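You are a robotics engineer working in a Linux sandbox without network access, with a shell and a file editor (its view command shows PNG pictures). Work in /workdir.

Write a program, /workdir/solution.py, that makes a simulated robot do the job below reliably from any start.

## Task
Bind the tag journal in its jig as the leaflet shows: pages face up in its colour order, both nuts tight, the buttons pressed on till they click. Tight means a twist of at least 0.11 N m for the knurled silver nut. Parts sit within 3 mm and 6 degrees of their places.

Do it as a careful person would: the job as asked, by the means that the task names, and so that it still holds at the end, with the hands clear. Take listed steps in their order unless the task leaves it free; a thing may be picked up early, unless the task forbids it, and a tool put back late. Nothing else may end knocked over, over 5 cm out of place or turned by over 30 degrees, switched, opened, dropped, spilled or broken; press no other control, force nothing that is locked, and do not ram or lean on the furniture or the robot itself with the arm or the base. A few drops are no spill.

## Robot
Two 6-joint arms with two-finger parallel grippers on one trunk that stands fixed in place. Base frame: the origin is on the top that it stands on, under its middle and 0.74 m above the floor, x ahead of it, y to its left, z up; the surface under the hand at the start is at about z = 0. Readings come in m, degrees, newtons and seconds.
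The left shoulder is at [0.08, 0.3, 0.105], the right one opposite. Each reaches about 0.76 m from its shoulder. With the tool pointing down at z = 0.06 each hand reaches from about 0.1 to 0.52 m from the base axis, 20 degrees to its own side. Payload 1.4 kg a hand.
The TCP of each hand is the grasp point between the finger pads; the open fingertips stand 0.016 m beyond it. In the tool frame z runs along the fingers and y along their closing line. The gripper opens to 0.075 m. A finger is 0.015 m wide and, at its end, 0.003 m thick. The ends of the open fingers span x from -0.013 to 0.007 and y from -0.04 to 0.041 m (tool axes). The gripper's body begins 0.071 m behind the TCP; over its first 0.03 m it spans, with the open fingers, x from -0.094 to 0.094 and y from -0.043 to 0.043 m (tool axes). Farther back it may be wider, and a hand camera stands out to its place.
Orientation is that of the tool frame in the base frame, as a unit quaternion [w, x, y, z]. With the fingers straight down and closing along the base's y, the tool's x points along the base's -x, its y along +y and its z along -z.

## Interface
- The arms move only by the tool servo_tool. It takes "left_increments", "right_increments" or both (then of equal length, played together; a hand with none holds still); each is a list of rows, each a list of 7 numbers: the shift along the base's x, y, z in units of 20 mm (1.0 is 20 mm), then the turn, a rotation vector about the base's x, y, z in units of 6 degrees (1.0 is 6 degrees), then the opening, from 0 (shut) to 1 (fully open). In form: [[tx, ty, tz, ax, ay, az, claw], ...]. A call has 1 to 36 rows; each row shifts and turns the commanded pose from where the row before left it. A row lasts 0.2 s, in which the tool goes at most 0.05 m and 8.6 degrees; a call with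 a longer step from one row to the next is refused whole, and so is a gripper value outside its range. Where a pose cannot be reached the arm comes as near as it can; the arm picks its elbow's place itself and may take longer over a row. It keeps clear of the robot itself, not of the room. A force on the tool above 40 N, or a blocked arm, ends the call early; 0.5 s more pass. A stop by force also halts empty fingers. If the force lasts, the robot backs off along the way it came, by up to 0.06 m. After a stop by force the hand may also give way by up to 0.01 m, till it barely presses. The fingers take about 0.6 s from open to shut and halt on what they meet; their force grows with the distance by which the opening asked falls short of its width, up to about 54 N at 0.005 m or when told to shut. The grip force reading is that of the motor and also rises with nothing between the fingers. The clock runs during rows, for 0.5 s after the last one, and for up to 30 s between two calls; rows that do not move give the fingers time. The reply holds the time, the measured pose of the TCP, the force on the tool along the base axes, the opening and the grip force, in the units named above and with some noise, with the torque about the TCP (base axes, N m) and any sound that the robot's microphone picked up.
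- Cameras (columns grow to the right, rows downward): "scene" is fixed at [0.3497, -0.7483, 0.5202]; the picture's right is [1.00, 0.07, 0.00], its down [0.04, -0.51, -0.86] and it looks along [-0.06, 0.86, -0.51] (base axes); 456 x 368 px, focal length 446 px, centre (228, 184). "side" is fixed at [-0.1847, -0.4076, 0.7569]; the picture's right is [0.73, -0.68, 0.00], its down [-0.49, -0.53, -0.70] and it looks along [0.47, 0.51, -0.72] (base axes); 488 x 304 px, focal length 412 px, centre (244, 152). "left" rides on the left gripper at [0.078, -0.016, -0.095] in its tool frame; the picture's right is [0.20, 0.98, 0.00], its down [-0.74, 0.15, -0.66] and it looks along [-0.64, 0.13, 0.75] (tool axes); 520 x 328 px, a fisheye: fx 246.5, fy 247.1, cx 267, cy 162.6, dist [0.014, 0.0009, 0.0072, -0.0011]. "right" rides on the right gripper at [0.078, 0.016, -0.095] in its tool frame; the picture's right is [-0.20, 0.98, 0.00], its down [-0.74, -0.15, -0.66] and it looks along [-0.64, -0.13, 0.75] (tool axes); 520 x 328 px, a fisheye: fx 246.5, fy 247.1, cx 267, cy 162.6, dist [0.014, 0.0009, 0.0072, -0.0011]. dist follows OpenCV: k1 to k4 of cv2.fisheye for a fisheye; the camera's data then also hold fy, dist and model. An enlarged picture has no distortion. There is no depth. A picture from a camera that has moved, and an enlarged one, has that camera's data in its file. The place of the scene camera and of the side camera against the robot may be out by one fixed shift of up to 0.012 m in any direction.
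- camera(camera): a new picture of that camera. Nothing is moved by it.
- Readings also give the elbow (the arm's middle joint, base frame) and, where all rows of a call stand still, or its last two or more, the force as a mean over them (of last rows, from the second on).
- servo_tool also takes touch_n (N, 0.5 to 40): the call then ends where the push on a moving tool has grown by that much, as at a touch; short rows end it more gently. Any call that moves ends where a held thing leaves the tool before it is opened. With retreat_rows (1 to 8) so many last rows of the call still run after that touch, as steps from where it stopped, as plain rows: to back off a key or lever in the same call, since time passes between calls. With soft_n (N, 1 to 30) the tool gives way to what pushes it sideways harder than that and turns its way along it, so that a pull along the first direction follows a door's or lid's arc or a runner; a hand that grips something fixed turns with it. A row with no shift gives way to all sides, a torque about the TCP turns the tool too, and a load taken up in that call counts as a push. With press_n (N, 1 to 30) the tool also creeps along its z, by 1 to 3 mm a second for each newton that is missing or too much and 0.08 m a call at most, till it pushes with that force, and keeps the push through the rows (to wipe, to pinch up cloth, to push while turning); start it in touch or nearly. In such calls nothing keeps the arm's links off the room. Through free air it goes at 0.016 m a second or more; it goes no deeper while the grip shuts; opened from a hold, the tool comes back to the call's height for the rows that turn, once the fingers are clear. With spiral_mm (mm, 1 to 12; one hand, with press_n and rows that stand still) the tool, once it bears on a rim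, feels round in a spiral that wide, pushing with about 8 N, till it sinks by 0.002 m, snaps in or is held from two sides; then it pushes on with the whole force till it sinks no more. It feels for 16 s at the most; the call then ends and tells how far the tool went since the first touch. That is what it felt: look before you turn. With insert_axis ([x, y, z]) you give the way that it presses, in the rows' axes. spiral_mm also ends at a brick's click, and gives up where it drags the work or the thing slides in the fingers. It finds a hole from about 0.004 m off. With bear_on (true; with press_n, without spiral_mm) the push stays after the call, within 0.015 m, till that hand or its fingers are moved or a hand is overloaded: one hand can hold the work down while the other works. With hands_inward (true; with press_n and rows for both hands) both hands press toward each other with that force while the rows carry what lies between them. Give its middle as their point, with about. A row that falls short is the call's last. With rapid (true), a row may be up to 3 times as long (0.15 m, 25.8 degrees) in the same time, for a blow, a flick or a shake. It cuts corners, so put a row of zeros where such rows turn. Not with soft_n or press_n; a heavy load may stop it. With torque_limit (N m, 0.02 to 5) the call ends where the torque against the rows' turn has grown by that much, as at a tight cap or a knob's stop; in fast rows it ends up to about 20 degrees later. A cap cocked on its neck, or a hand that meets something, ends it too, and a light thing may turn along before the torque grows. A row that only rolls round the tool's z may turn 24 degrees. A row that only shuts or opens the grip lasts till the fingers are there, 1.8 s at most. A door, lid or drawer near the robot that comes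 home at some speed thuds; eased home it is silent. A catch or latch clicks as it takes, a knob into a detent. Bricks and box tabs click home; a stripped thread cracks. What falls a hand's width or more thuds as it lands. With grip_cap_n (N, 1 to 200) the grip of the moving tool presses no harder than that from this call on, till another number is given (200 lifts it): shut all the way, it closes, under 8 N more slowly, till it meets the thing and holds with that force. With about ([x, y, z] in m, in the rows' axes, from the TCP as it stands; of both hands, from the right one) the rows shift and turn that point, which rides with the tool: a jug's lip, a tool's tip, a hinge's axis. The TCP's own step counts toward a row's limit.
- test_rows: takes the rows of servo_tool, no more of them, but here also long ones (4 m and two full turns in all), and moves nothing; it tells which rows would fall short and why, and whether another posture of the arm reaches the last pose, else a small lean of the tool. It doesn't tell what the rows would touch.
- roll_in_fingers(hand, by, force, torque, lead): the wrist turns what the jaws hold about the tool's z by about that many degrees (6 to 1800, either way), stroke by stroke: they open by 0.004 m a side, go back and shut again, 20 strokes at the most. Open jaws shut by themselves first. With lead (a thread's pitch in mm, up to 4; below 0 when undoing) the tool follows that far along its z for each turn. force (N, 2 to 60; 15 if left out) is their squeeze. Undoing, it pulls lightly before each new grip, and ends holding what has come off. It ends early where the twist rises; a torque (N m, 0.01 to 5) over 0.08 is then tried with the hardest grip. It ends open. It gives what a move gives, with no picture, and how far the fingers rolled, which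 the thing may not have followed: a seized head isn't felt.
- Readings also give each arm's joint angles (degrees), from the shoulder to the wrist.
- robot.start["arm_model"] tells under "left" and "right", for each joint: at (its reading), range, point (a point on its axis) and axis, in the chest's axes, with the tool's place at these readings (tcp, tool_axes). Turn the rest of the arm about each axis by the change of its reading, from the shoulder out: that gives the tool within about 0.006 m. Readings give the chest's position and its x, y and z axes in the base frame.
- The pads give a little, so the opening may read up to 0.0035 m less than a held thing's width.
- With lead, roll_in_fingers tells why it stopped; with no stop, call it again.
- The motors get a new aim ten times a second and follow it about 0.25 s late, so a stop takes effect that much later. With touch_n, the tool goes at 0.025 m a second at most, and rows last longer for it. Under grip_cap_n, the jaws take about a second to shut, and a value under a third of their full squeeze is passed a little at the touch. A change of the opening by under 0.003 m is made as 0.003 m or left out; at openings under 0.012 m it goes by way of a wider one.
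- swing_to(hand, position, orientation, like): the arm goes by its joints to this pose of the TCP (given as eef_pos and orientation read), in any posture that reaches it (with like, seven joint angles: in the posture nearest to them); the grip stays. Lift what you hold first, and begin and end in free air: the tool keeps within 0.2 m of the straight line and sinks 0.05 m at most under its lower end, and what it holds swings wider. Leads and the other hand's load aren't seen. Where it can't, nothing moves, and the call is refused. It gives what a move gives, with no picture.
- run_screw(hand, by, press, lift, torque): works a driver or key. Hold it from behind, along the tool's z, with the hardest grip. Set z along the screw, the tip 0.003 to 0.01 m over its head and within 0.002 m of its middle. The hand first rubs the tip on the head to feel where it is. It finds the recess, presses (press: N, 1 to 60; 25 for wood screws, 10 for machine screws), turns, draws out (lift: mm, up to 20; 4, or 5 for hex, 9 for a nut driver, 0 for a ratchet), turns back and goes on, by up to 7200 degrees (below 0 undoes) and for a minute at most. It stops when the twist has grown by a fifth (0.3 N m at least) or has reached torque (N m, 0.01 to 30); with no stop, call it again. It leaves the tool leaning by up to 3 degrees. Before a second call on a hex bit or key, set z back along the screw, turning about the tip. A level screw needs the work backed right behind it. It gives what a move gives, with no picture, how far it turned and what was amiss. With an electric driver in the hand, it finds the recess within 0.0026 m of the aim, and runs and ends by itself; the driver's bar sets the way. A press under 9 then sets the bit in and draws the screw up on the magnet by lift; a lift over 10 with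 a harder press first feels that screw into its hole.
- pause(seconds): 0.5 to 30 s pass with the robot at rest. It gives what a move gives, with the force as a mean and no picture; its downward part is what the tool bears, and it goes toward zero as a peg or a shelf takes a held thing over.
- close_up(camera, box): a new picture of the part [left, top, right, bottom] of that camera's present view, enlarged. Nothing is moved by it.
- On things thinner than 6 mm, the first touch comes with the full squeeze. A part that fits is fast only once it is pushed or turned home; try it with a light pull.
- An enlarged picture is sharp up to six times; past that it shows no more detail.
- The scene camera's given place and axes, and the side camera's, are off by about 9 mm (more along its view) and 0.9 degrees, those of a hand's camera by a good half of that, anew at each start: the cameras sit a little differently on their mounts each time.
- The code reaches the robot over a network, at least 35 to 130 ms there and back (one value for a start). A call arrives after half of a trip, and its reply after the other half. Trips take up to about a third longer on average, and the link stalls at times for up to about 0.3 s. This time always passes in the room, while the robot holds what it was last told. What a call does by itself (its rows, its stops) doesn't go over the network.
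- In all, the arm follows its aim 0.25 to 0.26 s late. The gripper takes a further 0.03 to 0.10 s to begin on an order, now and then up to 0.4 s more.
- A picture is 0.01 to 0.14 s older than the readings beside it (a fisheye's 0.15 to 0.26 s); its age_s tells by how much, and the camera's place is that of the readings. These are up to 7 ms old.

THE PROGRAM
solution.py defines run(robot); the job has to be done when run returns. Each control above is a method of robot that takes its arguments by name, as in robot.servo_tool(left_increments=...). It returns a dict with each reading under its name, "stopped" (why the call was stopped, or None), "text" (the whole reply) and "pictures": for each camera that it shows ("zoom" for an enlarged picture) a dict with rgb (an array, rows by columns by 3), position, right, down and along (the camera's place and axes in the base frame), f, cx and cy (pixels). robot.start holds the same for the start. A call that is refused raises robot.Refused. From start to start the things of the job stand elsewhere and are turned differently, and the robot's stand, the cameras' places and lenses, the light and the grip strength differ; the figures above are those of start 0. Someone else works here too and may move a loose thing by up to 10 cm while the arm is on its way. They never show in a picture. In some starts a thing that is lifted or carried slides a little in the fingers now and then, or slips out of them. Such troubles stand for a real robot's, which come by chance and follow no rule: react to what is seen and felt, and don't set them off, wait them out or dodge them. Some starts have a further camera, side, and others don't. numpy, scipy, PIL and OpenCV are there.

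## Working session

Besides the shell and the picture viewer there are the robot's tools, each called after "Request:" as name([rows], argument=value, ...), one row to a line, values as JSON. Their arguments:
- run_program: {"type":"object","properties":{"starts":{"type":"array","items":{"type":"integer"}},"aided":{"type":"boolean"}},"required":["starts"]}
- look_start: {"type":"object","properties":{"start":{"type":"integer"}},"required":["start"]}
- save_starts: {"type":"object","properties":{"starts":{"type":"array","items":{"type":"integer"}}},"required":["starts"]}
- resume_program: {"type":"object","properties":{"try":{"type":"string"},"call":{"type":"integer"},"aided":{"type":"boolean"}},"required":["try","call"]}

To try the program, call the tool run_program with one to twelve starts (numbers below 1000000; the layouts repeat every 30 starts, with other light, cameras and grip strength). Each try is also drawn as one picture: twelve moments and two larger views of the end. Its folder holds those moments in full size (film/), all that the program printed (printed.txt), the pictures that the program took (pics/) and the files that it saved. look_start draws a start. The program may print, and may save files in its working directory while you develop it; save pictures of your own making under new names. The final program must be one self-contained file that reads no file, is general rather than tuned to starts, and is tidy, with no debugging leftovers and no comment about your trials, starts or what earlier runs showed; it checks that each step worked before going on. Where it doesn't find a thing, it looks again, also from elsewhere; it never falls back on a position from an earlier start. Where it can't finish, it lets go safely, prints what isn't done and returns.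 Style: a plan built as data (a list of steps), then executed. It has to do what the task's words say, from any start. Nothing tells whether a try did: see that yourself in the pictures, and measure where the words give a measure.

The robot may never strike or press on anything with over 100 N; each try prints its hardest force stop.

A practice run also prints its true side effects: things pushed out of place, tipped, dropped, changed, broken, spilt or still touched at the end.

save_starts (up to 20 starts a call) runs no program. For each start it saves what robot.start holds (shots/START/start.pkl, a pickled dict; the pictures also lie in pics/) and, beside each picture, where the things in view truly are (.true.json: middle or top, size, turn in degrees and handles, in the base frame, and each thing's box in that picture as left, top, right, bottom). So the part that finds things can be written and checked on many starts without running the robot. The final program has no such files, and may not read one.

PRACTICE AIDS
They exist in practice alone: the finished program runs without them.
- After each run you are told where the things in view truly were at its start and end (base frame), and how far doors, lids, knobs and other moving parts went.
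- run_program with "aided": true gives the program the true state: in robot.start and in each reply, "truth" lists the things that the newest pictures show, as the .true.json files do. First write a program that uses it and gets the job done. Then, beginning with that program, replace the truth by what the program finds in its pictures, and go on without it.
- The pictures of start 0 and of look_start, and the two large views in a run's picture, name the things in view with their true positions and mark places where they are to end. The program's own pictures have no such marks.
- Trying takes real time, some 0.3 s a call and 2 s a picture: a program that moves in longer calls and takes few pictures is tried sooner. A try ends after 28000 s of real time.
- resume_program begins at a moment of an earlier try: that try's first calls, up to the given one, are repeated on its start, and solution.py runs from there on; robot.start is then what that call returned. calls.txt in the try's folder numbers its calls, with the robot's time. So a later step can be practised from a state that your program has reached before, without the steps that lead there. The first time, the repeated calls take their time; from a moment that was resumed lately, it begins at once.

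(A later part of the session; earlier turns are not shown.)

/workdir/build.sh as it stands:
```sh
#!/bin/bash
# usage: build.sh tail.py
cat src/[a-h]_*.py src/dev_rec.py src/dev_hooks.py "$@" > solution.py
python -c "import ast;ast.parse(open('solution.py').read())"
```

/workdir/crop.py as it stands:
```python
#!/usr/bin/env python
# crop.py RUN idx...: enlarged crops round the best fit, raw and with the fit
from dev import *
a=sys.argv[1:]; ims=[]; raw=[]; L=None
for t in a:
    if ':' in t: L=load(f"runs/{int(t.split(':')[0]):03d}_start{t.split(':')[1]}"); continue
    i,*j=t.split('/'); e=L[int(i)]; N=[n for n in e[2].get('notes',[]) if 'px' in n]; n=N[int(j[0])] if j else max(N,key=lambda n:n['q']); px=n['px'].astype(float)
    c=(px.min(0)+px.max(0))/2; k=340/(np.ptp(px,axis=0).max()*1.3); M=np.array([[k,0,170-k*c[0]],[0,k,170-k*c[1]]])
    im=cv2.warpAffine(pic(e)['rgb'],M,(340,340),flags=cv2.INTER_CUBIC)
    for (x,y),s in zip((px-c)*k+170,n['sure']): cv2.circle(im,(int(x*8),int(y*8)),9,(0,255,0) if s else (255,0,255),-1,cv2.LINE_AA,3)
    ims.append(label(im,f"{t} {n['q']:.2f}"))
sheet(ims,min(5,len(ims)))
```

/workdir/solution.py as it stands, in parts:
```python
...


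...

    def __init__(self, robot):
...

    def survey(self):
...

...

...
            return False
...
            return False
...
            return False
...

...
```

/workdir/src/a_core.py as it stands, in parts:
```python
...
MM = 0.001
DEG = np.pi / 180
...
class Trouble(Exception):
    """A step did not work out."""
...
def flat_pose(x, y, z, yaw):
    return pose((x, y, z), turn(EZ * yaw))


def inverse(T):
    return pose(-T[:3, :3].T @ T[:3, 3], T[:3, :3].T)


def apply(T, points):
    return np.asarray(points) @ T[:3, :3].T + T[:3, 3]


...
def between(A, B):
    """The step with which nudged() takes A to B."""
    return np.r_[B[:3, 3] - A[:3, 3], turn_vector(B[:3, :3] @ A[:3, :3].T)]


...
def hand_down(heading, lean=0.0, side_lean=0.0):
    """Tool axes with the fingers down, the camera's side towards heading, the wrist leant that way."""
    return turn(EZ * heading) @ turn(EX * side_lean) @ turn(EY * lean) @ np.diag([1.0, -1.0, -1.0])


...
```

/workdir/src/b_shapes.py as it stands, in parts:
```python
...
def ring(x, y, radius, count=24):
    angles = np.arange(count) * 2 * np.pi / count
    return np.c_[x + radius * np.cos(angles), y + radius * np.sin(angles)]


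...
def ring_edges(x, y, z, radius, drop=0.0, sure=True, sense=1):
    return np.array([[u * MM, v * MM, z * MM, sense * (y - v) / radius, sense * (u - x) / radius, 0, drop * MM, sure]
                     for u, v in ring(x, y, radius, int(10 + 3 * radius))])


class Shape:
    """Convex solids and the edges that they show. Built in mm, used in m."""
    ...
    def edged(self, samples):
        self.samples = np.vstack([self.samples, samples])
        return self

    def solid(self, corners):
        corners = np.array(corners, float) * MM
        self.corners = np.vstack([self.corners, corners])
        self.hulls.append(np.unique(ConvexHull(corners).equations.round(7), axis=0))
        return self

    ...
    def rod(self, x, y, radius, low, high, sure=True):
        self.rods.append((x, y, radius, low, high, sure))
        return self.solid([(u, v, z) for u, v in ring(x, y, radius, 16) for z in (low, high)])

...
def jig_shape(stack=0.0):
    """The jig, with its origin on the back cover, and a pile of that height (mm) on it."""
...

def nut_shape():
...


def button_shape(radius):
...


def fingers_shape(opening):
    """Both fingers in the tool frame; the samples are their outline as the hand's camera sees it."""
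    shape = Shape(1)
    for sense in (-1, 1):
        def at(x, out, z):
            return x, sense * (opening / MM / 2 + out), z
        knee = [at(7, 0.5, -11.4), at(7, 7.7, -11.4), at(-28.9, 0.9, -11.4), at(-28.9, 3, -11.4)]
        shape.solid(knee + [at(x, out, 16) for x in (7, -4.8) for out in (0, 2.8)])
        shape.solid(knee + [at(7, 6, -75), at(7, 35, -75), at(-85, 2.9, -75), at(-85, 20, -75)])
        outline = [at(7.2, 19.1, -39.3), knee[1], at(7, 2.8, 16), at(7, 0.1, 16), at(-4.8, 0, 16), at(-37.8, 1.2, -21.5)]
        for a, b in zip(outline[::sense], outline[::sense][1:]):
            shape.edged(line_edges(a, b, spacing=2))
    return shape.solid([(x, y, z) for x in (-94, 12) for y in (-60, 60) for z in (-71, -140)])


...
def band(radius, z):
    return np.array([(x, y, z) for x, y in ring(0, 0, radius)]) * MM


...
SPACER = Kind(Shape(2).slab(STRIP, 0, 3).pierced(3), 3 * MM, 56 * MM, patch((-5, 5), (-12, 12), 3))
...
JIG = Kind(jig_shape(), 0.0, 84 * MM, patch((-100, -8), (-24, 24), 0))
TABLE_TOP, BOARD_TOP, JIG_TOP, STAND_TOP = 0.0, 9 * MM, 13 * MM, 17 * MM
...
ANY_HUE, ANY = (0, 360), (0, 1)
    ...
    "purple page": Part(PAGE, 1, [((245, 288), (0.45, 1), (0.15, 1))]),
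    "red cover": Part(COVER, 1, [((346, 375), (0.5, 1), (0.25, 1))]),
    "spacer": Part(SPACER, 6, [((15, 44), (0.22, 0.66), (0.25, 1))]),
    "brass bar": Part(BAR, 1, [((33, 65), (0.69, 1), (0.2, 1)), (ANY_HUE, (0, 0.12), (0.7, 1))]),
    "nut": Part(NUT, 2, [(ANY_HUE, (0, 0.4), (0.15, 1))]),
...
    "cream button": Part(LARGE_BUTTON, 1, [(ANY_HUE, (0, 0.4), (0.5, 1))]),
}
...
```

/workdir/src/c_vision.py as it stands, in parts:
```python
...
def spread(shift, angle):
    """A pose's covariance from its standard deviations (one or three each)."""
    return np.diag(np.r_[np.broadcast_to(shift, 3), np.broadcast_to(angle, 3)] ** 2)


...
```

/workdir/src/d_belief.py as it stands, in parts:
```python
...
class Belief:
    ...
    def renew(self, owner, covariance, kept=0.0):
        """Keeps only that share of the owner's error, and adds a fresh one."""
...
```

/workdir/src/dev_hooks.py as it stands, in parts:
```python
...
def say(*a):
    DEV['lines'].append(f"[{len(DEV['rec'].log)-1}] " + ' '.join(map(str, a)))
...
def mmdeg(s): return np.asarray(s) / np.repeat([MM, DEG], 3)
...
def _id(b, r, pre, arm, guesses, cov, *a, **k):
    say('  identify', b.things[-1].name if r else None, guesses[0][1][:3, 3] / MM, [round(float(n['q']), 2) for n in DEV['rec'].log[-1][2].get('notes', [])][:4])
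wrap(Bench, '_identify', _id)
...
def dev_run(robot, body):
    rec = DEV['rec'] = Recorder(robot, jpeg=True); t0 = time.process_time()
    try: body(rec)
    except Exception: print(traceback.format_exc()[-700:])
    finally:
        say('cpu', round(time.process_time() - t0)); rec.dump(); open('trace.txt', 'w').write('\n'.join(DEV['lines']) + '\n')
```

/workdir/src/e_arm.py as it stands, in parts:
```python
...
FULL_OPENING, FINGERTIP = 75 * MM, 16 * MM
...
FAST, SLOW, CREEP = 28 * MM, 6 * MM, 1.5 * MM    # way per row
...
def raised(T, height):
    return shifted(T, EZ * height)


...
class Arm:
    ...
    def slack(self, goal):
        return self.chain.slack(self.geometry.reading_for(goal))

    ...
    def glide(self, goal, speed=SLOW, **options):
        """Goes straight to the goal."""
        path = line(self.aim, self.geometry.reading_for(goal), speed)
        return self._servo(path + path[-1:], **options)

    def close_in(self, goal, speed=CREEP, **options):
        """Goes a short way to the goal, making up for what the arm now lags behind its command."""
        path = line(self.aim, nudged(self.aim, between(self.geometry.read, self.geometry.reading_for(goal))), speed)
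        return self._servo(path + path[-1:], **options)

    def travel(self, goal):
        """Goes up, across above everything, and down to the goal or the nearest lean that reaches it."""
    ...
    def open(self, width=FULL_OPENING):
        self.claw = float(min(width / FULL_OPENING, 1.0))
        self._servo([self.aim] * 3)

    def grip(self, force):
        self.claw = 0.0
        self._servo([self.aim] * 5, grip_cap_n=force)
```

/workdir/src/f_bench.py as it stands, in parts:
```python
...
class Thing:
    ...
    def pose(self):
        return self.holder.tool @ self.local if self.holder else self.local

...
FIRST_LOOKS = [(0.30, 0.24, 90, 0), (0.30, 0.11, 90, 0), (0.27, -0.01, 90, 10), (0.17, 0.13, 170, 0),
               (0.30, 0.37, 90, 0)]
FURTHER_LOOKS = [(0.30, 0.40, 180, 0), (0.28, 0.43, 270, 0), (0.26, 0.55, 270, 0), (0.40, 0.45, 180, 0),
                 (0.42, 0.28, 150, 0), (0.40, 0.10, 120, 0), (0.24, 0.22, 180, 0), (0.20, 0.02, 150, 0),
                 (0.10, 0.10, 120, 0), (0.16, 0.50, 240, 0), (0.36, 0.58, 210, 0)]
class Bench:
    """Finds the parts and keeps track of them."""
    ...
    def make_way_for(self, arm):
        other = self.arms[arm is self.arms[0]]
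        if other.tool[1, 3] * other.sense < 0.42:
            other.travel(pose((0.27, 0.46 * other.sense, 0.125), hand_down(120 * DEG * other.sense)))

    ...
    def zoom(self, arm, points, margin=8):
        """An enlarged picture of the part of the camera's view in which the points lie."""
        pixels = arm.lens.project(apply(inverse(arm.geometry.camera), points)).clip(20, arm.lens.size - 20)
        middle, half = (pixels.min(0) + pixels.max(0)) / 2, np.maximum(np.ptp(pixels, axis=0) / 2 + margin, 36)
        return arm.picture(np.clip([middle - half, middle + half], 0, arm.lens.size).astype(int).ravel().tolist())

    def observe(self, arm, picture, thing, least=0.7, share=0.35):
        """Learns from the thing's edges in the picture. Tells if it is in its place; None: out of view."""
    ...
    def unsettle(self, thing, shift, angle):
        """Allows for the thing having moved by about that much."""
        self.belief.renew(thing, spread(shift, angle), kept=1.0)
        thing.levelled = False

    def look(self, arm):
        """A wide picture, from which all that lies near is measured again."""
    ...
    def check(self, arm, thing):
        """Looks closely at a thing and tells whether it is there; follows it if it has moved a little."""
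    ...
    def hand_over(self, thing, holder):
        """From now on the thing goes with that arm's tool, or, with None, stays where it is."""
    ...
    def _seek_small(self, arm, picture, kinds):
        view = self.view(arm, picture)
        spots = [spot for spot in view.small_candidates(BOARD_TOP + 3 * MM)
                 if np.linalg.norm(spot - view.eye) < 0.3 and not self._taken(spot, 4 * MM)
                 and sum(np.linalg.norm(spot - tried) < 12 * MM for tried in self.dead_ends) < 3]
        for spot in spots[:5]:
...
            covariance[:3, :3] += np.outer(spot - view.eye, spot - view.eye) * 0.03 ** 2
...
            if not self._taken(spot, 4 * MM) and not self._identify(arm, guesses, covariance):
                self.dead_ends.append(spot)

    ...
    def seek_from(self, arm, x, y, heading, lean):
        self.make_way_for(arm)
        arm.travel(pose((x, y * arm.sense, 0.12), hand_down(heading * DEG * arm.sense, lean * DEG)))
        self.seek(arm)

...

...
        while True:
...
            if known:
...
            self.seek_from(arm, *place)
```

View /workdir/pics/m.png

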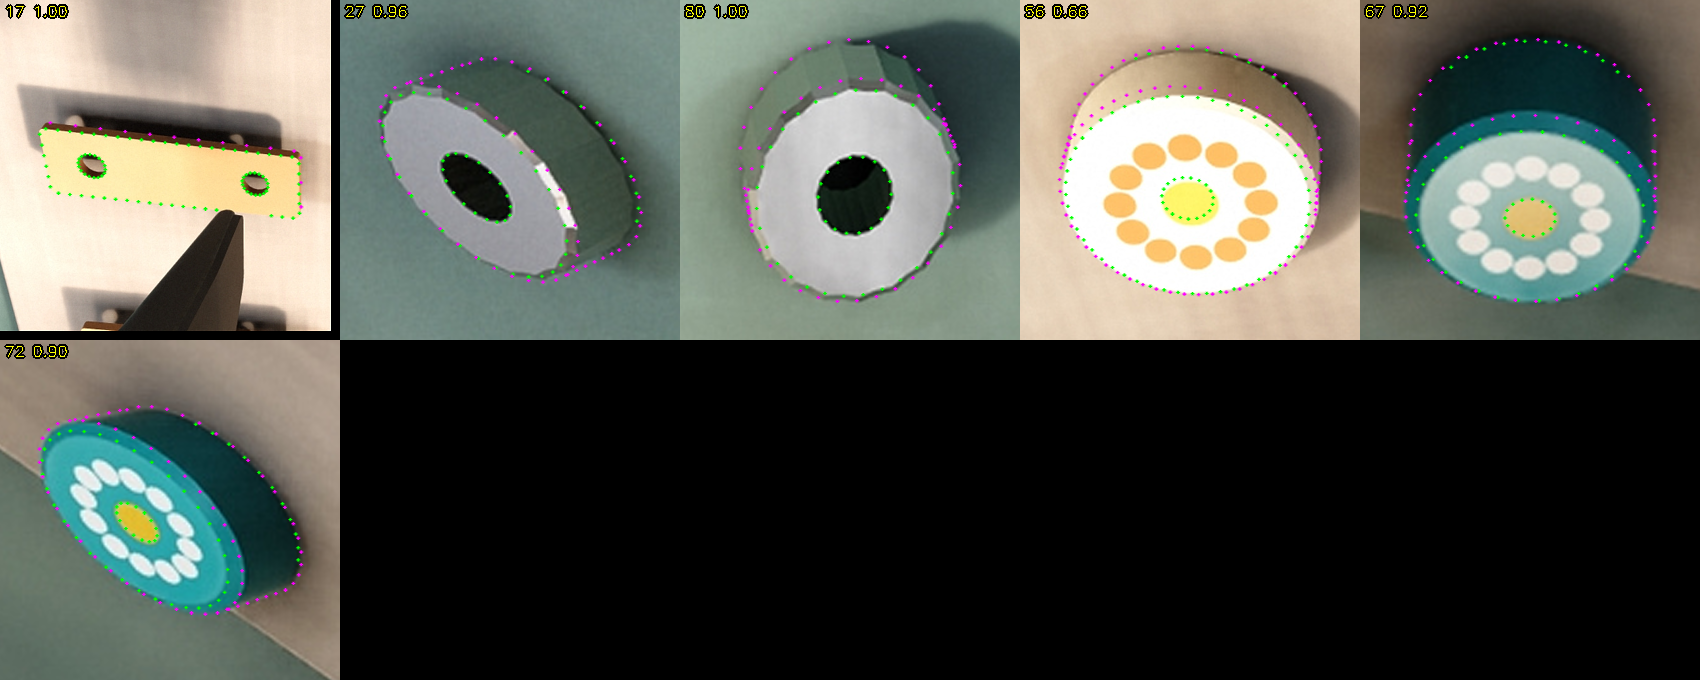

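```bash
cd /workdir && python - <<'EOF'
s=open('src/b_shapes.py').read()
a=s.index("def disc_shape"); b=s.index("def fingers_shape")
s=s[:a]+'''def nut_shape():
    shape = Shape(0).rod(0, 0, 7.95, 0.5, 10.5, sure=False)
    for face, rim in ((0, 0.5), (11, 10.5)):
        shape.edged(ring_edges(0, 0, face, 7.45)).edged(ring_edges(0, 0, rim, 7.95, sure=False))
        shape.edged(ring_edges(0, 0, face, 2.78, sense=-1))
    return shape.solid([(x, y, z) for x, y in ring(0, 0, 7.45, 16) for z in (0, 11)])


def button_shape(radius):
    face = radius - 1
    shape = Shape(0).rod(0, 0, radius, 0, 9, sure=False).edged(ring_edges(0, 0, 10, 0.25 * face))
    for z, size in ((0, radius), (9, radius), (10, face)):
        shape.edged(ring_edges(0, 0, z, size, sure=False))
    for x, y in ring(0, 0, 0.6 * face, 12):
        shape.edged(ring_edges(x, y, 10, 0.14 * face)[::2])
    return shape.solid([(x, y, z) for x, y in ring(0, 0, face, 16) for z in (0, 10)])


'''+s[b:]
s=s.replace("disc_shape(7.85, 11, 0.6, 2.7)","nut_shape()").replace("disc_shape(9, 10, 0.8, 1.8)","button_shape(9)").replace("disc_shape(15, 10, 0.8, 3)","button_shape(15)")
s=s.replace("[((165, 205), (0.5, 1), (0.2, 1))]),\n    \"cream button\"","[((150, 215), ANY, (0.2, 1)), (ANY_HUE, (0, 0.15), (0.6, 1))]),\n    \"cream button\"").replace("band(7.3, 10)","band(7, 10)")
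open('src/b_shapes.py','w').write(s)
s=open('src/f_bench.py').read()
s=s.replace("guesses = [(kind, pose(spot - kind.shape.middle)) for kind in kinds]","""guesses = [(kind, flat_pose(*(spot - kind.shape.middle), yaw * DEG))
                       for kind in kinds for yaw in ((0,) if kind is NUT else (0, 10, 20))]""")
s=s.replace("covariance = spread(2.5 * MM, 6 * DEG)","covariance = spread(3 * MM, np.array([6, 6, 3]) * DEG)")
s+='''
    def find(self, name, wide=False):
        """A loose part of that name, searched for if none is known."""
        places = itertools.product(self.arms, FIRST_LOOKS + FURTHER_LOOKS)
        while True:
            known = [thing for thing in self.things if thing.name == name and thing.loose]
            if known:
                return max(known, key=lambda thing: (inverse(self.jig.pose) @ thing.pose)[0, 3])
            arm, place = next(places, (None, None))
            if arm is None:
                raise Trouble(f"the {name} is nowhere to be seen")
            self.seek_from(arm, *place)
'''
open('src/f_bench.py','w').write(s)
s=open('src/dev_hooks.py').read()
s=s.replace("[round(n['q'], 2) for n in","[round(float(n['q']), 2) for n in")
open('src/dev_hooks.py','w').write(s)
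EOF
cat > src/g_job.py <<'EOF'


# ---------------------------------------------------------------- the job

def tip_depth(rotation):
    """How far the lowest corner of the fingertips lies below the TCP."""
    return -min((rotation @ (x * MM, 0, FINGERTIP))[2] for x in (-4.8, 7))


class Binder:
    """Carries out the steps of the plan."""

    def __init__(self, robot):
        self.bench = Bench(robot)
        self.stack = 0.0

    def survey(self):
        self.bench.survey()

    def _plate_grasp(self, thing):
        """The arm, the tool's pose on the plate and the plate's seat in the jig that are easiest to reach."""
        below = 2 * MM if thing.pose[2, 3] > STAND_TOP - 3 * MM else -0.3 * MM
        options = []
        for arm, heading, lean, offset, half_turns in itertools.product(
                self.bench.arms, (0, 180), range(-15, 36, 5), (0, 12, 25) if thing.shape.symmetry == 1 else (0,),
                range(thing.shape.symmetry)):
            options.append((abs(lean) + offset + 15 * half_turns + heading / 60, arm, heading, lean, offset, half_turns))
        for _, arm, heading, lean, offset, half_turns in sorted(options, key=lambda option: option[0]):
            rotation = hand_down(heading * DEG, lean * DEG)
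            pad = rotation @ (MM, 0, FINGERTIP - 3 * MM)
            grasp = pose((-offset * MM - pad[0], 0, tip_depth(rotation) - below - abs(lean) * 0.05 * MM * (below > 0)), rotation)
            seat = flat_pose(0, 0, self.stack, np.pi * half_turns)
            over = raised(self.bench.jig.pose @ seat, POST_HEIGHT * MM - self.stack + 10 * MM)
            places = [thing.pose, raised(thing.pose, 30 * MM), self.bench.jig.pose @ seat, over]
            if all(arm.chain.slack(T @ grasp) > 0 for T in places) and all(arm.slack(T @ grasp) > 4 * DEG for T in places):
                return arm, grasp, seat
        raise Trouble(f"no arm can bring the {thing.name} to the jig")

    def _take(self, arm, thing, grasp, force):
        bench = self.bench
        bench.make_way_for(arm)
        arm.open(thing.kind.width + 18 * MM)
        arm.travel(raised(thing.pose @ grasp, 55 * MM))
        bench.look(arm)
        if not bench.check(arm, thing):
            return False
        arm.glide(raised(thing.pose @ grasp, 14 * MM))
        if not bench.check(arm, thing):
            return False
        arm.close_in(thing.pose @ grasp)
        if not bench.check(arm, thing):
            return False
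        arm.close_in(thing.pose @ grasp)
        say('before grip', mmdeg(between(thing.pose @ grasp, arm.tool)))
        arm.grip(force)
        bench.hand_over(thing, arm)
        bench.unsettle(thing, 1 * MM, 2 * DEG)
        arm.glide(raised(arm.tool, 28 * MM))
        return bench.check(arm, thing)

    def _sight_posts(self, arm):
        jig = self.bench.jig
        self.bench.belief.renew(arm.held, spread(0.2 * MM, 0.3 * DEG), kept=1.0)
        points = apply(jig.pose, np.array([(x, y, z) for x in (-20, 23) for y in (-42, 42) for z in (0, POST_HEIGHT)]) * MM)
        picture = self.bench.zoom(arm, np.vstack([points, apply(arm.held.pose, SPACER.shape.corners)]))
        return self.bench.observe(arm, picture, arm.held, share=0.1), self.bench.observe(arm, picture, jig, share=0.05)

    def thread_plate(self, name):
        bench, jig = self.bench, self.bench.jig
        thing = bench.find(name)
        arm, grasp, seat = self._plate_grasp(thing)
        say('PLATE', name, arm.side, grasp[:3, 3] / MM, grasp[:3, 2] * 57)
        if not self._take(arm, thing, grasp, 25):
            raise Trouble("take")

        def goal(height, back=0.0):
            return jig.pose @ pose((-back, 0, height - self.stack)) @ seat @ inverse(thing.local)

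        def rel(tag):
            say('REL', tag, mmdeg(between(pose((0, 0, -self.stack)) @ seat, inverse(jig.pose) @ thing.pose)))

        tips = POST_HEIGHT * MM
        arm.travel(goal(tips + 12 * MM, 30 * MM))
        self._sight_posts(arm); rel('back')
        arm.glide(goal(tips + 10 * MM)); rel('pre')
        self._sight_posts(arm); rel('over')
        for height in (6, 3, -5):
            arm.close_in(goal(tips + height * MM), CREEP / 2); rel('pre')
            self._sight_posts(arm); rel(height)
        arm.close_in(goal(self.stack + 3.5 * MM + max(0, tip_depth(grasp[:3, :3]) - grasp[2, 3] - 2 * MM)), 3 * MM); rel('low')
        self._sight_posts(arm); rel('low')
        arm.open(66 * MM)
        bench.hand_over(thing, None)
        thing.local, thing.fitted = jig.pose @ seat, True
        bench.unsettle(thing, 1 * MM, 1 * DEG)
        arm.glide(raised(arm.tool, 25 * MM))
        say('CHECK', bench.check(arm, thing)); rel('end')
        self.stack += thing.kind.height
        jig.shape = jig_shape(self.stack / MM)


PAGE_ORDER = ["black", "pink", "cream", "teal", "yellow", "purple"]
PLAN = ([(Binder.survey,)]
        + [(Binder.thread_plate, name) for colour in PAGE_ORDER for name in (f"{colour} page", "spacer")]
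        + [(Binder.thread_plate, "red cover"), (Binder.thread_plate, "brass bar")])
EOF
cat > src/exp6.py <<'EOF'

def body(robot):
    b = Binder(robot)
    for step, *a in PLAN[:7]: step(b, *a)
def run(robot): dev_run(robot, body)
EOF
./build.sh src/exp6.py
```

```text
(no output)
```

Request:
run_program(starts=[0], aided=true)

```text
start 0: the program ran to its end; ended at 370 s after 243 calls; force stops 0; side effects: none; picture: runs/011_start0/film.png
truly, at the start (base frame, m): black tag page middle [0.243, 0.295, 0.02], turned -90.0 degrees; brown spacer strip middle [0.233, 0.18, 0.019], turned -90.0 degrees; pink tag page middle [0.338, -0.195, 0.02], turned -90.0 degrees; brown spacer strip middle [0.233, 0.124, 0.019], turned -90.0 degrees; cream tag page middle [0.433, 0.145, 0.02], turned -90.0 degrees; brown spacer strip middle [0.233, 0.068, 0.019], turned -90.0 degrees; teal tag page middle [0.338, 0.295, 0.02], turned -90.0 degrees; brown spacer strip middle [0.233, 0.012, 0.019], turned -90.0 degrees; yellow tag page middle [0.338, 0.145, 0.02], turned -90.0 degrees; brown spacer strip middle [0.233, -0.044, 0.019], turned -90.0 degrees; purple tag page middle [0.433, 0.295, 0.02], turned -90.0 degrees; brown spacer strip middle [0.233, -0.1, 0.019], turned -90.0 degrees; red front cover middle [0.433, -0.195, 0.022], turned -90.0 degrees; brass binding bar middle [0.233, -0.18, 0.019], turned -90.0 degrees; knurled silver nut middle [0.11, 0.001, 0.006], turned 85.0 degrees; knurled silver nut middle [0.065, -0.1, 0.006], turned 15.0 degrees
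truly, at the end (base frame, m): black tag page middle [0.348, -0.019, 0.016], turned -90.0 degrees; brown spacer strip middle [0.347, 0.034, 0.017], turned -90.0 degrees; pink tag page middle [0.348, -0.019, 0.021], turned -90.0 degrees; brown spacer strip middle [0.348, 0.033, 0.022], turned -90.0 degrees; cream tag page middle [0.347, -0.019, 0.027], turned -90.0 degrees; brown spacer strip middle [0.348, 0.034, 0.028], turned -90.0 degrees; teal tag page middle [0.338, 0.295, 0.02], turned -90.0 degrees; brown spacer strip middle [0.233, 0.012, 0.019], turned -90.0 degrees; yellow tag page middle [0.338, 0.145, 0.02], turned -90.0 degrees; brown spacer strip middle [0.233, -0.044, 0.019], turned -90.0 degrees; purple tag page middle [0.433, 0.295, 0.02], turned -90.0 degrees; brown spacer strip middle [0.233, -0.1, 0.019], turned -90.0 degrees; red front cover middle [0.433, -0.195, 0.022], turned -90.0 degrees; brass binding bar middle [0.233, -0.18, 0.019], turned -90.0 degrees; knurled silver nut middle [0.11, 0.001, 0.006], turned 85.0 degrees; knurled silver nut middle [0.065, -0.1, 0.006], turned 15.0 degrees
```

```bash
cd /workdir && ls && wc -l src/*.py && cat build.sh
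```

```text
build.sh
colours.pkl
crop.py
dev.py
fingers.pkl
off1.py
off10.py
off11.py
off12.py
off13.py
off2.py
off3.py
off4.py
off5.py
off6.py
off7.py
off8.py
off9.py
pics
runs
shots
show.py
solution.py
src
start0
tools_truth.py
views.pkl
  186 src/a_core.py
  199 src/b_shapes.py
  184 src/c_vision.py
  130 src/d_belief.py
   48 src/dev_hooks.py
   31 src/dev_rec.py
  110 src/e_arm.py
   20 src/exp1.py
   14 src/exp2.py
   20 src/exp3.py
   28 src/exp4.py
    9 src/exp5.py
    5 src/exp6.py
   21 src/exp_arm.py
  246 src/f_bench.py
  105 src/g_job.py
 1356 total
#!/bin/bash
# usage: build.sh tail.py
cat src/[a-h]_*.py src/dev_rec.py src/dev_hooks.py "$@" > solution.py
python -c "import ast;ast.parse(open('solution.py').read())"
```

```bash
cd /workdir && cat src/a_core.py src/b_shapes.py
```

```text
import itertools
from collections import namedtuple
from functools import cached_property

import cv2
import numpy as np
from scipy import fft, ndimage
from scipy.linalg import block_diag
from scipy.spatial import ConvexHull
from scipy.spatial.transform import Rotation

MM = 0.001
DEG = np.pi / 180
EX, EY, EZ = np.eye(3)


class Trouble(Exception):
    """A step did not work out."""


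# ---------------------------------------------------------------- poses (4 x 4 matrices)

def unit(v):
    return v / np.linalg.norm(v, axis=-1, keepdims=True)


def turn(vector):
    return cv2.Rodrigues(np.asarray(vector, float))[0]


def turn_vector(rotation):
    return Rotation.from_matrix(rotation).as_rotvec()


def pose(position=(0, 0, 0), rotation=np.eye(3)):
    T = np.eye(4)
    T[:3, :3], T[:3, 3] = rotation, position
    return T


def flat_pose(x, y, z, yaw):
    return pose((x, y, z), turn(EZ * yaw))


def inverse(T):
    return pose(-T[:3, :3].T @ T[:3, 3], T[:3, :3].T)


def apply(T, points):
    return np.asarray(points) @ T[:3, :3].T + T[:3, 3]


def shifted(T, shift):
    return pose(T[:3, 3] + shift, T[:3, :3])


def nudged(T, step):
    """T, shifted by step[:3] and turned about its own origin by step[3:] (outer axes)."""
    return pose(T[:3, 3] + step[:3], turn(step[3:]) @ T[:3, :3])


def between(A, B):
    """The step with which nudged() takes A to B."""
    return np.r_[B[:3, 3] - A[:3, 3], turn_vector(B[:3, :3] @ A[:3, :3].T)]


def yaw_of(T):
    return np.arctan2(T[1, 0], T[0, 0])


def wrapped(angle):
    return (angle + np.pi) % (2 * np.pi) - np.pi


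def hand_down(heading, lean=0.0, side_lean=0.0):
    """Tool axes with the fingers down, the camera's side towards heading, the wrist leant that way."""
    return turn(EZ * heading) @ turn(EX * side_lean) @ turn(EY * lean) @ np.diag([1.0, -1.0, -1.0])


# ---------------------------------------------------------------- pictures

class Picture:
    """One picture with its lens. Points are given in the camera's own frame."""

    def __init__(self, data):
        self.rgb = np.asarray(data["rgb"])
        self.size = np.array(self.rgb.shape[1::-1])
        self.focal = np.array([data["f"], data.get("fy", data["f"])], float)
        self.centre = np.array([data["cx"], data["cy"]], float) - 0.5
        self.dist = np.asarray(data["dist"], float) if data.get("model") == "fisheye" else None
        axes = np.column_stack([data["right"], data["down"], data["along"]])
        self.read = pose(data["position"], Rotation.from_matrix(axes).as_matrix())

    @cached_property
    def toned(self):
        return toned(self.rgb)

    @cached_property
    def field(self):
        return edge_field(self.toned)

    def _bent(self, angle):
        return angle * np.polyval(np.r_[self.dist[::-1], 1.0], angle ** 2)

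    def project(self, points):
        xy, z = points[..., :2], points[..., 2:]
        if self.dist is None:
            return xy / np.maximum(z, 1e-4) * self.focal + self.centre
        radius = np.maximum(np.linalg.norm(xy, axis=-1, keepdims=True), 1e-9)
        return xy / radius * self._bent(np.minimum(np.arctan2(radius, z), 1.9)) * self.focal + self.centre

    def rays(self, pixels):
        xy = (np.asarray(pixels, float) - self.centre) / self.focal
        if self.dist is None:
            return unit(np.concatenate([xy, np.ones_like(xy[..., :1])], -1))
        bent = np.maximum(np.linalg.norm(xy, axis=-1, keepdims=True), 1e-9)
        table = np.linspace(0, 1.9, 400)
        angle = np.interp(bent, self._bent(table), table)
        return np.concatenate([xy / bent * np.sin(angle), np.cos(angle)], -1)

    def shows(self, pixels, margin=2):
        inside = np.all((pixels >= margin) & (pixels <= self.size - 1 - margin), axis=-1)
        if self.dist is not None:
            inside &= np.linalg.norm((pixels - self.centre) / self.focal, axis=-1) < 1.05
        return inside


# ---------------------------------------------------------------- one arm's links

class Chain:
    """Forward and inverse kinematics, from the robot's own arm model."""

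    def __init__(self, model, chest):
        self.used = [i for i, axis in enumerate(model["axis"]) if np.any(axis)]
        self.at = np.array(model["at"])[self.used] * DEG
        self.limits = np.array(model["range"])[self.used] * DEG
        self.points = np.array(model["point"])[self.used] + chest
        self.axes = unit(np.array(model["axis"], float)[self.used])
        axes = Rotation.from_matrix(np.array(model["tool_axes"]).T).as_matrix()
        self.tool = pose(np.array(model["tcp"]) + chest, axes)
        self.limits[2, 0] = self.joints_for(shifted(self.tool, EX))[2] + 8 * DEG

    def forward(self, joints):
        """The tool's pose, its step (as in nudged) for each joint's turn, and the joints' loads."""
        T, axes, points = np.eye(4), np.zeros((6, 3)), np.zeros((6, 3))
        for i, (angle, axis, point) in enumerate(zip(joints - self.at, self.axes, self.points)):
            axes[i], points[i] = T[:3, :3] @ axis, apply(T, point)
            rotation = turn(axis * angle)
            T = T @ pose(point - rotation @ point, rotation)
        T = T @ self.tool
        weights = ((2, points[2], 12), (3, points[3], 9), (6, (points[5] + T[:3, 3]) / 2, 9))
        loads = sum((np.cross(place - points, -EZ * newtons) * axes).sum(1) * (np.arange(6) < link)
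                    for link, place, newtons in weights)
        return T, np.hstack([np.cross(axes, T[:3, 3] - points), axes]).T, loads

    def joints_for(self, T):
        """Joint angles, elbow up, that bring the tool to T; beyond its length the arm is straight."""
        base, shoulder, elbow, wrist, knuckle, spindle = self.points
        hub = spindle + self.axes[5] * ((knuckle - spindle) @ self.axes[5])
        move = T @ inverse(self.tool)
        side = self.axes[1]
        ahead = np.cross(side, EZ)

        def angle(axis, a, b):
            return np.arctan2(axis @ np.cross(a, b), a @ b - (a @ axis) * (b @ axis))

        q0 = angle(self.axes[0], ahead, apply(move, hub) - base)
        back = turn(-self.axes[0] * q0)
        goal, rotation = base + back @ (apply(move, hub) - base), back @ move[:3, :3]
        spin = rotation @ self.axes[5]
        pitch = angle(side, self.axes[5], spin)
        pitched = turn(side * pitch)
        q4 = angle(self.axes[4], self.axes[5], pitched.T @ spin)
        q5 = angle(self.axes[5], side, turn(-self.axes[4] * q4) @ pitched.T @ rotation @ side)
        span = goal - pitched @ (hub - wrist) - shoulder
        upper, fore = elbow - shoulder, wrist - elbow
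        a, b = np.linalg.norm(upper), np.linalg.norm(fore)
        cosine = (span @ span - a * a - b * b) / (2 * a * b)
        q2 = np.arccos(np.clip(cosine, -1, 1)) - angle(side, upper, fore)
        q1 = angle(side, upper + turn(side * q2) @ fore, span)
        return self.at + np.array([q0, q1, q2, pitch - q1 - q2, q4, q5])

    def slack(self, T):
        """How far the joint nearest to its end is from it at the pose T (below 0: out of reach)."""
        joints = self.joints_for(T)
        return min((joints - self.limits[:, 0]).min(), (self.limits[:, 1] - joints).min())


# ---------------------------------------------------------------- shapes of the kit's parts

def box_outline(back, front, half_width):
    return [(front, -half_width), (front, half_width), (back, half_width), (back, -half_width)]


def ring(x, y, radius, count=24):
    angles = np.arange(count) * 2 * np.pi / count
    return np.c_[x + radius * np.cos(angles), y + radius * np.sin(angles)]


def line_edges(a, b, drop=0.0, sure=True, spacing=2.5):
    """Edge samples from a to b (mm). A row: point, direction, height of the wall below, surely seen."""
    a, b = np.array(a, float), np.array(b, float)
    length = np.linalg.norm(b - a)
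    end = min(1.5 / length, 0.25)
    parts = np.linspace(end, 1 - end, max(3, int(length / spacing)))
    return np.array([[*(a + (b - a) * t) * MM, *unit(b - a), drop * MM, sure] for t in parts])


def ring_edges(x, y, z, radius, drop=0.0, sure=True, sense=1):
    return np.array([[u * MM, v * MM, z * MM, sense * (y - v) / radius, sense * (u - x) / radius, 0, drop * MM, sure]
                     for u, v in ring(x, y, radius, int(10 + 3 * radius))])


class Shape:
    """Convex solids and the edges that they show. Built in mm, used in m."""

    def __init__(self, symmetry):
        self.symmetry = symmetry
        self.samples = np.zeros((0, 8))
        self.corners = np.zeros((0, 3))
        self.hulls, self.rods = [], []

    def edged(self, samples):
        self.samples = np.vstack([self.samples, samples])
        return self

    def solid(self, corners):
        corners = np.array(corners, float) * MM
        self.corners = np.vstack([self.corners, corners])
        self.hulls.append(np.unique(ConvexHull(corners).equations.round(7), axis=0))
        return self

    def slab(self, outline, low, high, foot=True):
        for a, b in zip(outline, outline[1:] + outline[:1]):
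            self.edged(line_edges((*a, high), (*b, high), high - low))
            if foot:
                self.edged(line_edges((*a, low), (*b, low), low - high, sure=False, spacing=5))
        return self.solid([(x, y, z) for x, y in outline for z in (low, high)])

    def rod(self, x, y, radius, low, high, sure=True):
        self.rods.append((x, y, radius, low, high, sure))
        return self.solid([(u, v, z) for u, v in ring(x, y, radius, 16) for z in (low, high)])

    def pierced(self, thickness):
        for y in (-POST_Y, POST_Y):
            self.edged(ring_edges(0, y, thickness, HOLE_RADIUS, thickness, sense=-1))
        return self

    @property
    def middle(self):
        return (self.corners.min(0) + self.corners.max(0)) / 2

    def edges(self, eye):
        """The samples that can be seen from the eye, with the outlines of round solids."""
        samples = [self.samples]
        for x, y, radius, low, high, sure in self.rods:
            aside = unit(np.cross(EZ, eye / MM - (x, y, 0)) + 1e-9)[:2] * radius
            samples.append(line_edges((*((x, y) + aside), low), (*((x, y) + aside), high), 0, sure, 1.5))
            samples.append(line_edges((*((x, y) - aside), high), (*((x, y) - aside), low), 0, sure, 1.5))
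        samples = np.vstack(samples)
        return samples[~self.hides(samples[:, :3], eye, -0.15 * MM)]

    def hides(self, points, eye, margin):
        """Which points have one of the solids, grown by the margin, between them and the eye."""
        hidden = np.zeros(len(points), bool)
        for planes in self.hulls:
            outside = points @ planes[:, :3].T + planes[:, 3] - margin
            rate = (eye - points) @ planes[:, :3].T + 1e-12
            crossing = -outside / rate
            enters = np.where(rate < 0, crossing, 0).max(1)
            hidden |= np.maximum(enters, 0) < np.where(rate > 0, crossing, 1).min(1).clip(max=1)
        return hidden


# Flat parts have their origin under the middle between the holes, with x away from the tag's tip.
POST_Y, POST_RADIUS, POST_HEIGHT, HOLE_RADIUS = 18, 2.5, 50, 2.9
STUD_X = {"teal button": -56, "cream button": -92.8}
STRIP = box_outline(-8, 8, 28)


def tag_outline(margin=0.0):
    half = [(9 + margin, 28 + margin), (-104 - 0.4 * margin, 28 + margin), (-116 - margin, 16 + 0.4 * margin)]
    return half + [(x, -y) for x, y in half[::-1]]


def tag_shape(thickness):
    return Shape(1).slab(tag_outline(), 0, thickness).pierced(thickness)


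def cover_shape():
    shape = tag_shape(4)
    for x in STUD_X.values():
        shape.rod(x, 0, 2, 4, 8, sure=False)
    return shape


def jig_shape(stack=0.0):
    """The jig, with its origin on the back cover, and a pile of that height (mm) on it."""
    shape = Shape(1).slab(box_outline(-130, 23, 42), -3, 0)
    for y in (-POST_Y, POST_Y):
        shape.rod(0, y, POST_RADIUS, stack + 1, POST_HEIGHT - 2).edged(ring_edges(0, y, POST_HEIGHT, 1.3))
    if stack:
        return shape.solid([(x, y, z) for x, y in tag_outline(1) for z in (0, stack)])
    return shape.slab(tag_outline(0.3), -0.1, 0, foot=False)


def nut_shape():
    shape = Shape(0).rod(0, 0, 7.95, 0.5, 10.5, sure=False)
    for face, rim in ((0, 0.5), (11, 10.5)):
        shape.edged(ring_edges(0, 0, face, 7.45)).edged(ring_edges(0, 0, rim, 7.95, sure=False))
        shape.edged(ring_edges(0, 0, face, 2.78, sense=-1))
    return shape.solid([(x, y, z) for x, y in ring(0, 0, 7.45, 16) for z in (0, 11)])


def button_shape(radius):
    face = radius - 1
    shape = Shape(0).rod(0, 0, radius, 0, 9, sure=False).edged(ring_edges(0, 0, 10, 0.25 * face))
    for z, size in ((0, radius), (9, radius), (10, face)):
        shape.edged(ring_edges(0, 0, z, size, sure=False))
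    for x, y in ring(0, 0, 0.6 * face, 12):
        shape.edged(ring_edges(x, y, 10, 0.14 * face)[::2])
    return shape.solid([(x, y, z) for x, y in ring(0, 0, face, 16) for z in (0, 10)])


def fingers_shape(opening):
    """Both fingers in the tool frame; the samples are their outline as the hand's camera sees it."""
    shape = Shape(1)
    for sense in (-1, 1):
        def at(x, out, z):
            return x, sense * (opening / MM / 2 + out), z
        knee = [at(7, 0.5, -11.4), at(7, 7.7, -11.4), at(-28.9, 0.9, -11.4), at(-28.9, 3, -11.4)]
        shape.solid(knee + [at(x, out, 16) for x in (7, -4.8) for out in (0, 2.8)])
        shape.solid(knee + [at(7, 6, -75), at(7, 35, -75), at(-85, 2.9, -75), at(-85, 20, -75)])
        outline = [at(7.2, 19.1, -39.3), knee[1], at(7, 2.8, 16), at(7, 0.1, 16), at(-4.8, 0, 16), at(-37.8, 1.2, -21.5)]
        for a, b in zip(outline[::sense], outline[::sense][1:]):
            shape.edged(line_edges(a, b, spacing=2))
    return shape.solid([(x, y, z) for x in (-94, 12) for y in (-60, 60) for z in (-71, -140)])


def patch(xs, ys, z):
    return np.array([(x, y, z) for x in np.linspace(*xs, 9) for y in np.linspace(*ys, 9)]) * MM


def band(radius, z):
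    return np.array([(x, y, z) for x, y in ring(0, 0, radius)]) * MM


# face: points at which a part shows its own colour
Kind = namedtuple("Kind", "shape height width face")
PAGE = Kind(tag_shape(3).slab(box_outline(-103.5, -65.5, 21), 3, 5.5, foot=False), 3 * MM, 56 * MM,
            patch((-60, -8), (-24, 24), 3))
COVER = Kind(cover_shape(), 4 * MM, 56 * MM, patch((-100, -8), (-24, 24), 4))
SPACER = Kind(Shape(2).slab(STRIP, 0, 3).pierced(3), 3 * MM, 56 * MM, patch((-5, 5), (-12, 12), 3))
BAR = Kind(Shape(2).slab(STRIP, 0, 4).pierced(4), 4 * MM, 56 * MM, patch((-5, 5), (-12, 12), 4))
NUT = Kind(nut_shape(), 11 * MM, 16 * MM, band(5, 11))
SMALL_BUTTON = Kind(button_shape(9), 10 * MM, 18 * MM, band(7, 10))
LARGE_BUTTON = Kind(button_shape(15), 10 * MM, 30 * MM, band(12.3, 10))
JIG = Kind(jig_shape(), 0.0, 84 * MM, patch((-100, -8), (-24, 24), 0))

TABLE_TOP, BOARD_TOP, JIG_TOP, STAND_TOP = 0.0, 9 * MM, 13 * MM, 17 * MM

# looks: ranges of hue (degrees), saturation and brightness, any of which is taken for the part's colour
Part = namedtuple("Part", "kind count looks")
ANY_HUE, ANY = (0, 360), (0, 1)
PARTS = {
    "jig": Part(JIG, 1, [(ANY_HUE, (0, 0.5), (0, 0.55))]),
    "black page": Part(PAGE, 1, [(ANY_HUE, (0, 0.42), (0, 0.45))]),
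    "pink page": Part(PAGE, 1, [((290, 344), (0.2, 1), (0.4, 1))]),
    "cream page": Part(PAGE, 1, [(ANY_HUE, (0, 0.16), (0.5, 1)), ((10, 50), (0, 0.36), (0.5, 1))]),
    "teal page": Part(PAGE, 1, [((160, 205), (0.5, 1), (0.2, 1))]),
    "yellow page": Part(PAGE, 1, [((40, 75), (0.45, 1), (0.35, 1))]),
    "purple page": Part(PAGE, 1, [((245, 288), (0.45, 1), (0.15, 1))]),
    "red cover": Part(COVER, 1, [((346, 375), (0.5, 1), (0.25, 1))]),
    "spacer": Part(SPACER, 6, [((15, 44), (0.22, 0.66), (0.25, 1))]),
    "brass bar": Part(BAR, 1, [((33, 65), (0.69, 1), (0.2, 1)), (ANY_HUE, (0, 0.12), (0.7, 1))]),
    "nut": Part(NUT, 2, [(ANY_HUE, (0, 0.4), (0.15, 1))]),
    "teal button": Part(SMALL_BUTTON, 1, [((150, 215), ANY, (0.2, 1)), (ANY_HUE, (0, 0.15), (0.6, 1))]),
    "cream button": Part(LARGE_BUTTON, 1, [(ANY_HUE, (0, 0.4), (0.5, 1))]),
}


def looks_like(name, rgb):
    hue, saturation, brightness = cv2.cvtColor(np.float32([[rgb]]) / 255, cv2.COLOR_RGB2HSV)[0, 0]
    return any((hue - h[0]) % 360 <= h[1] - h[0] and s[0] <= saturation <= s[1] and v[0] <= brightness <= v[1]
               for h, s, v in PARTS[name].looks)
```

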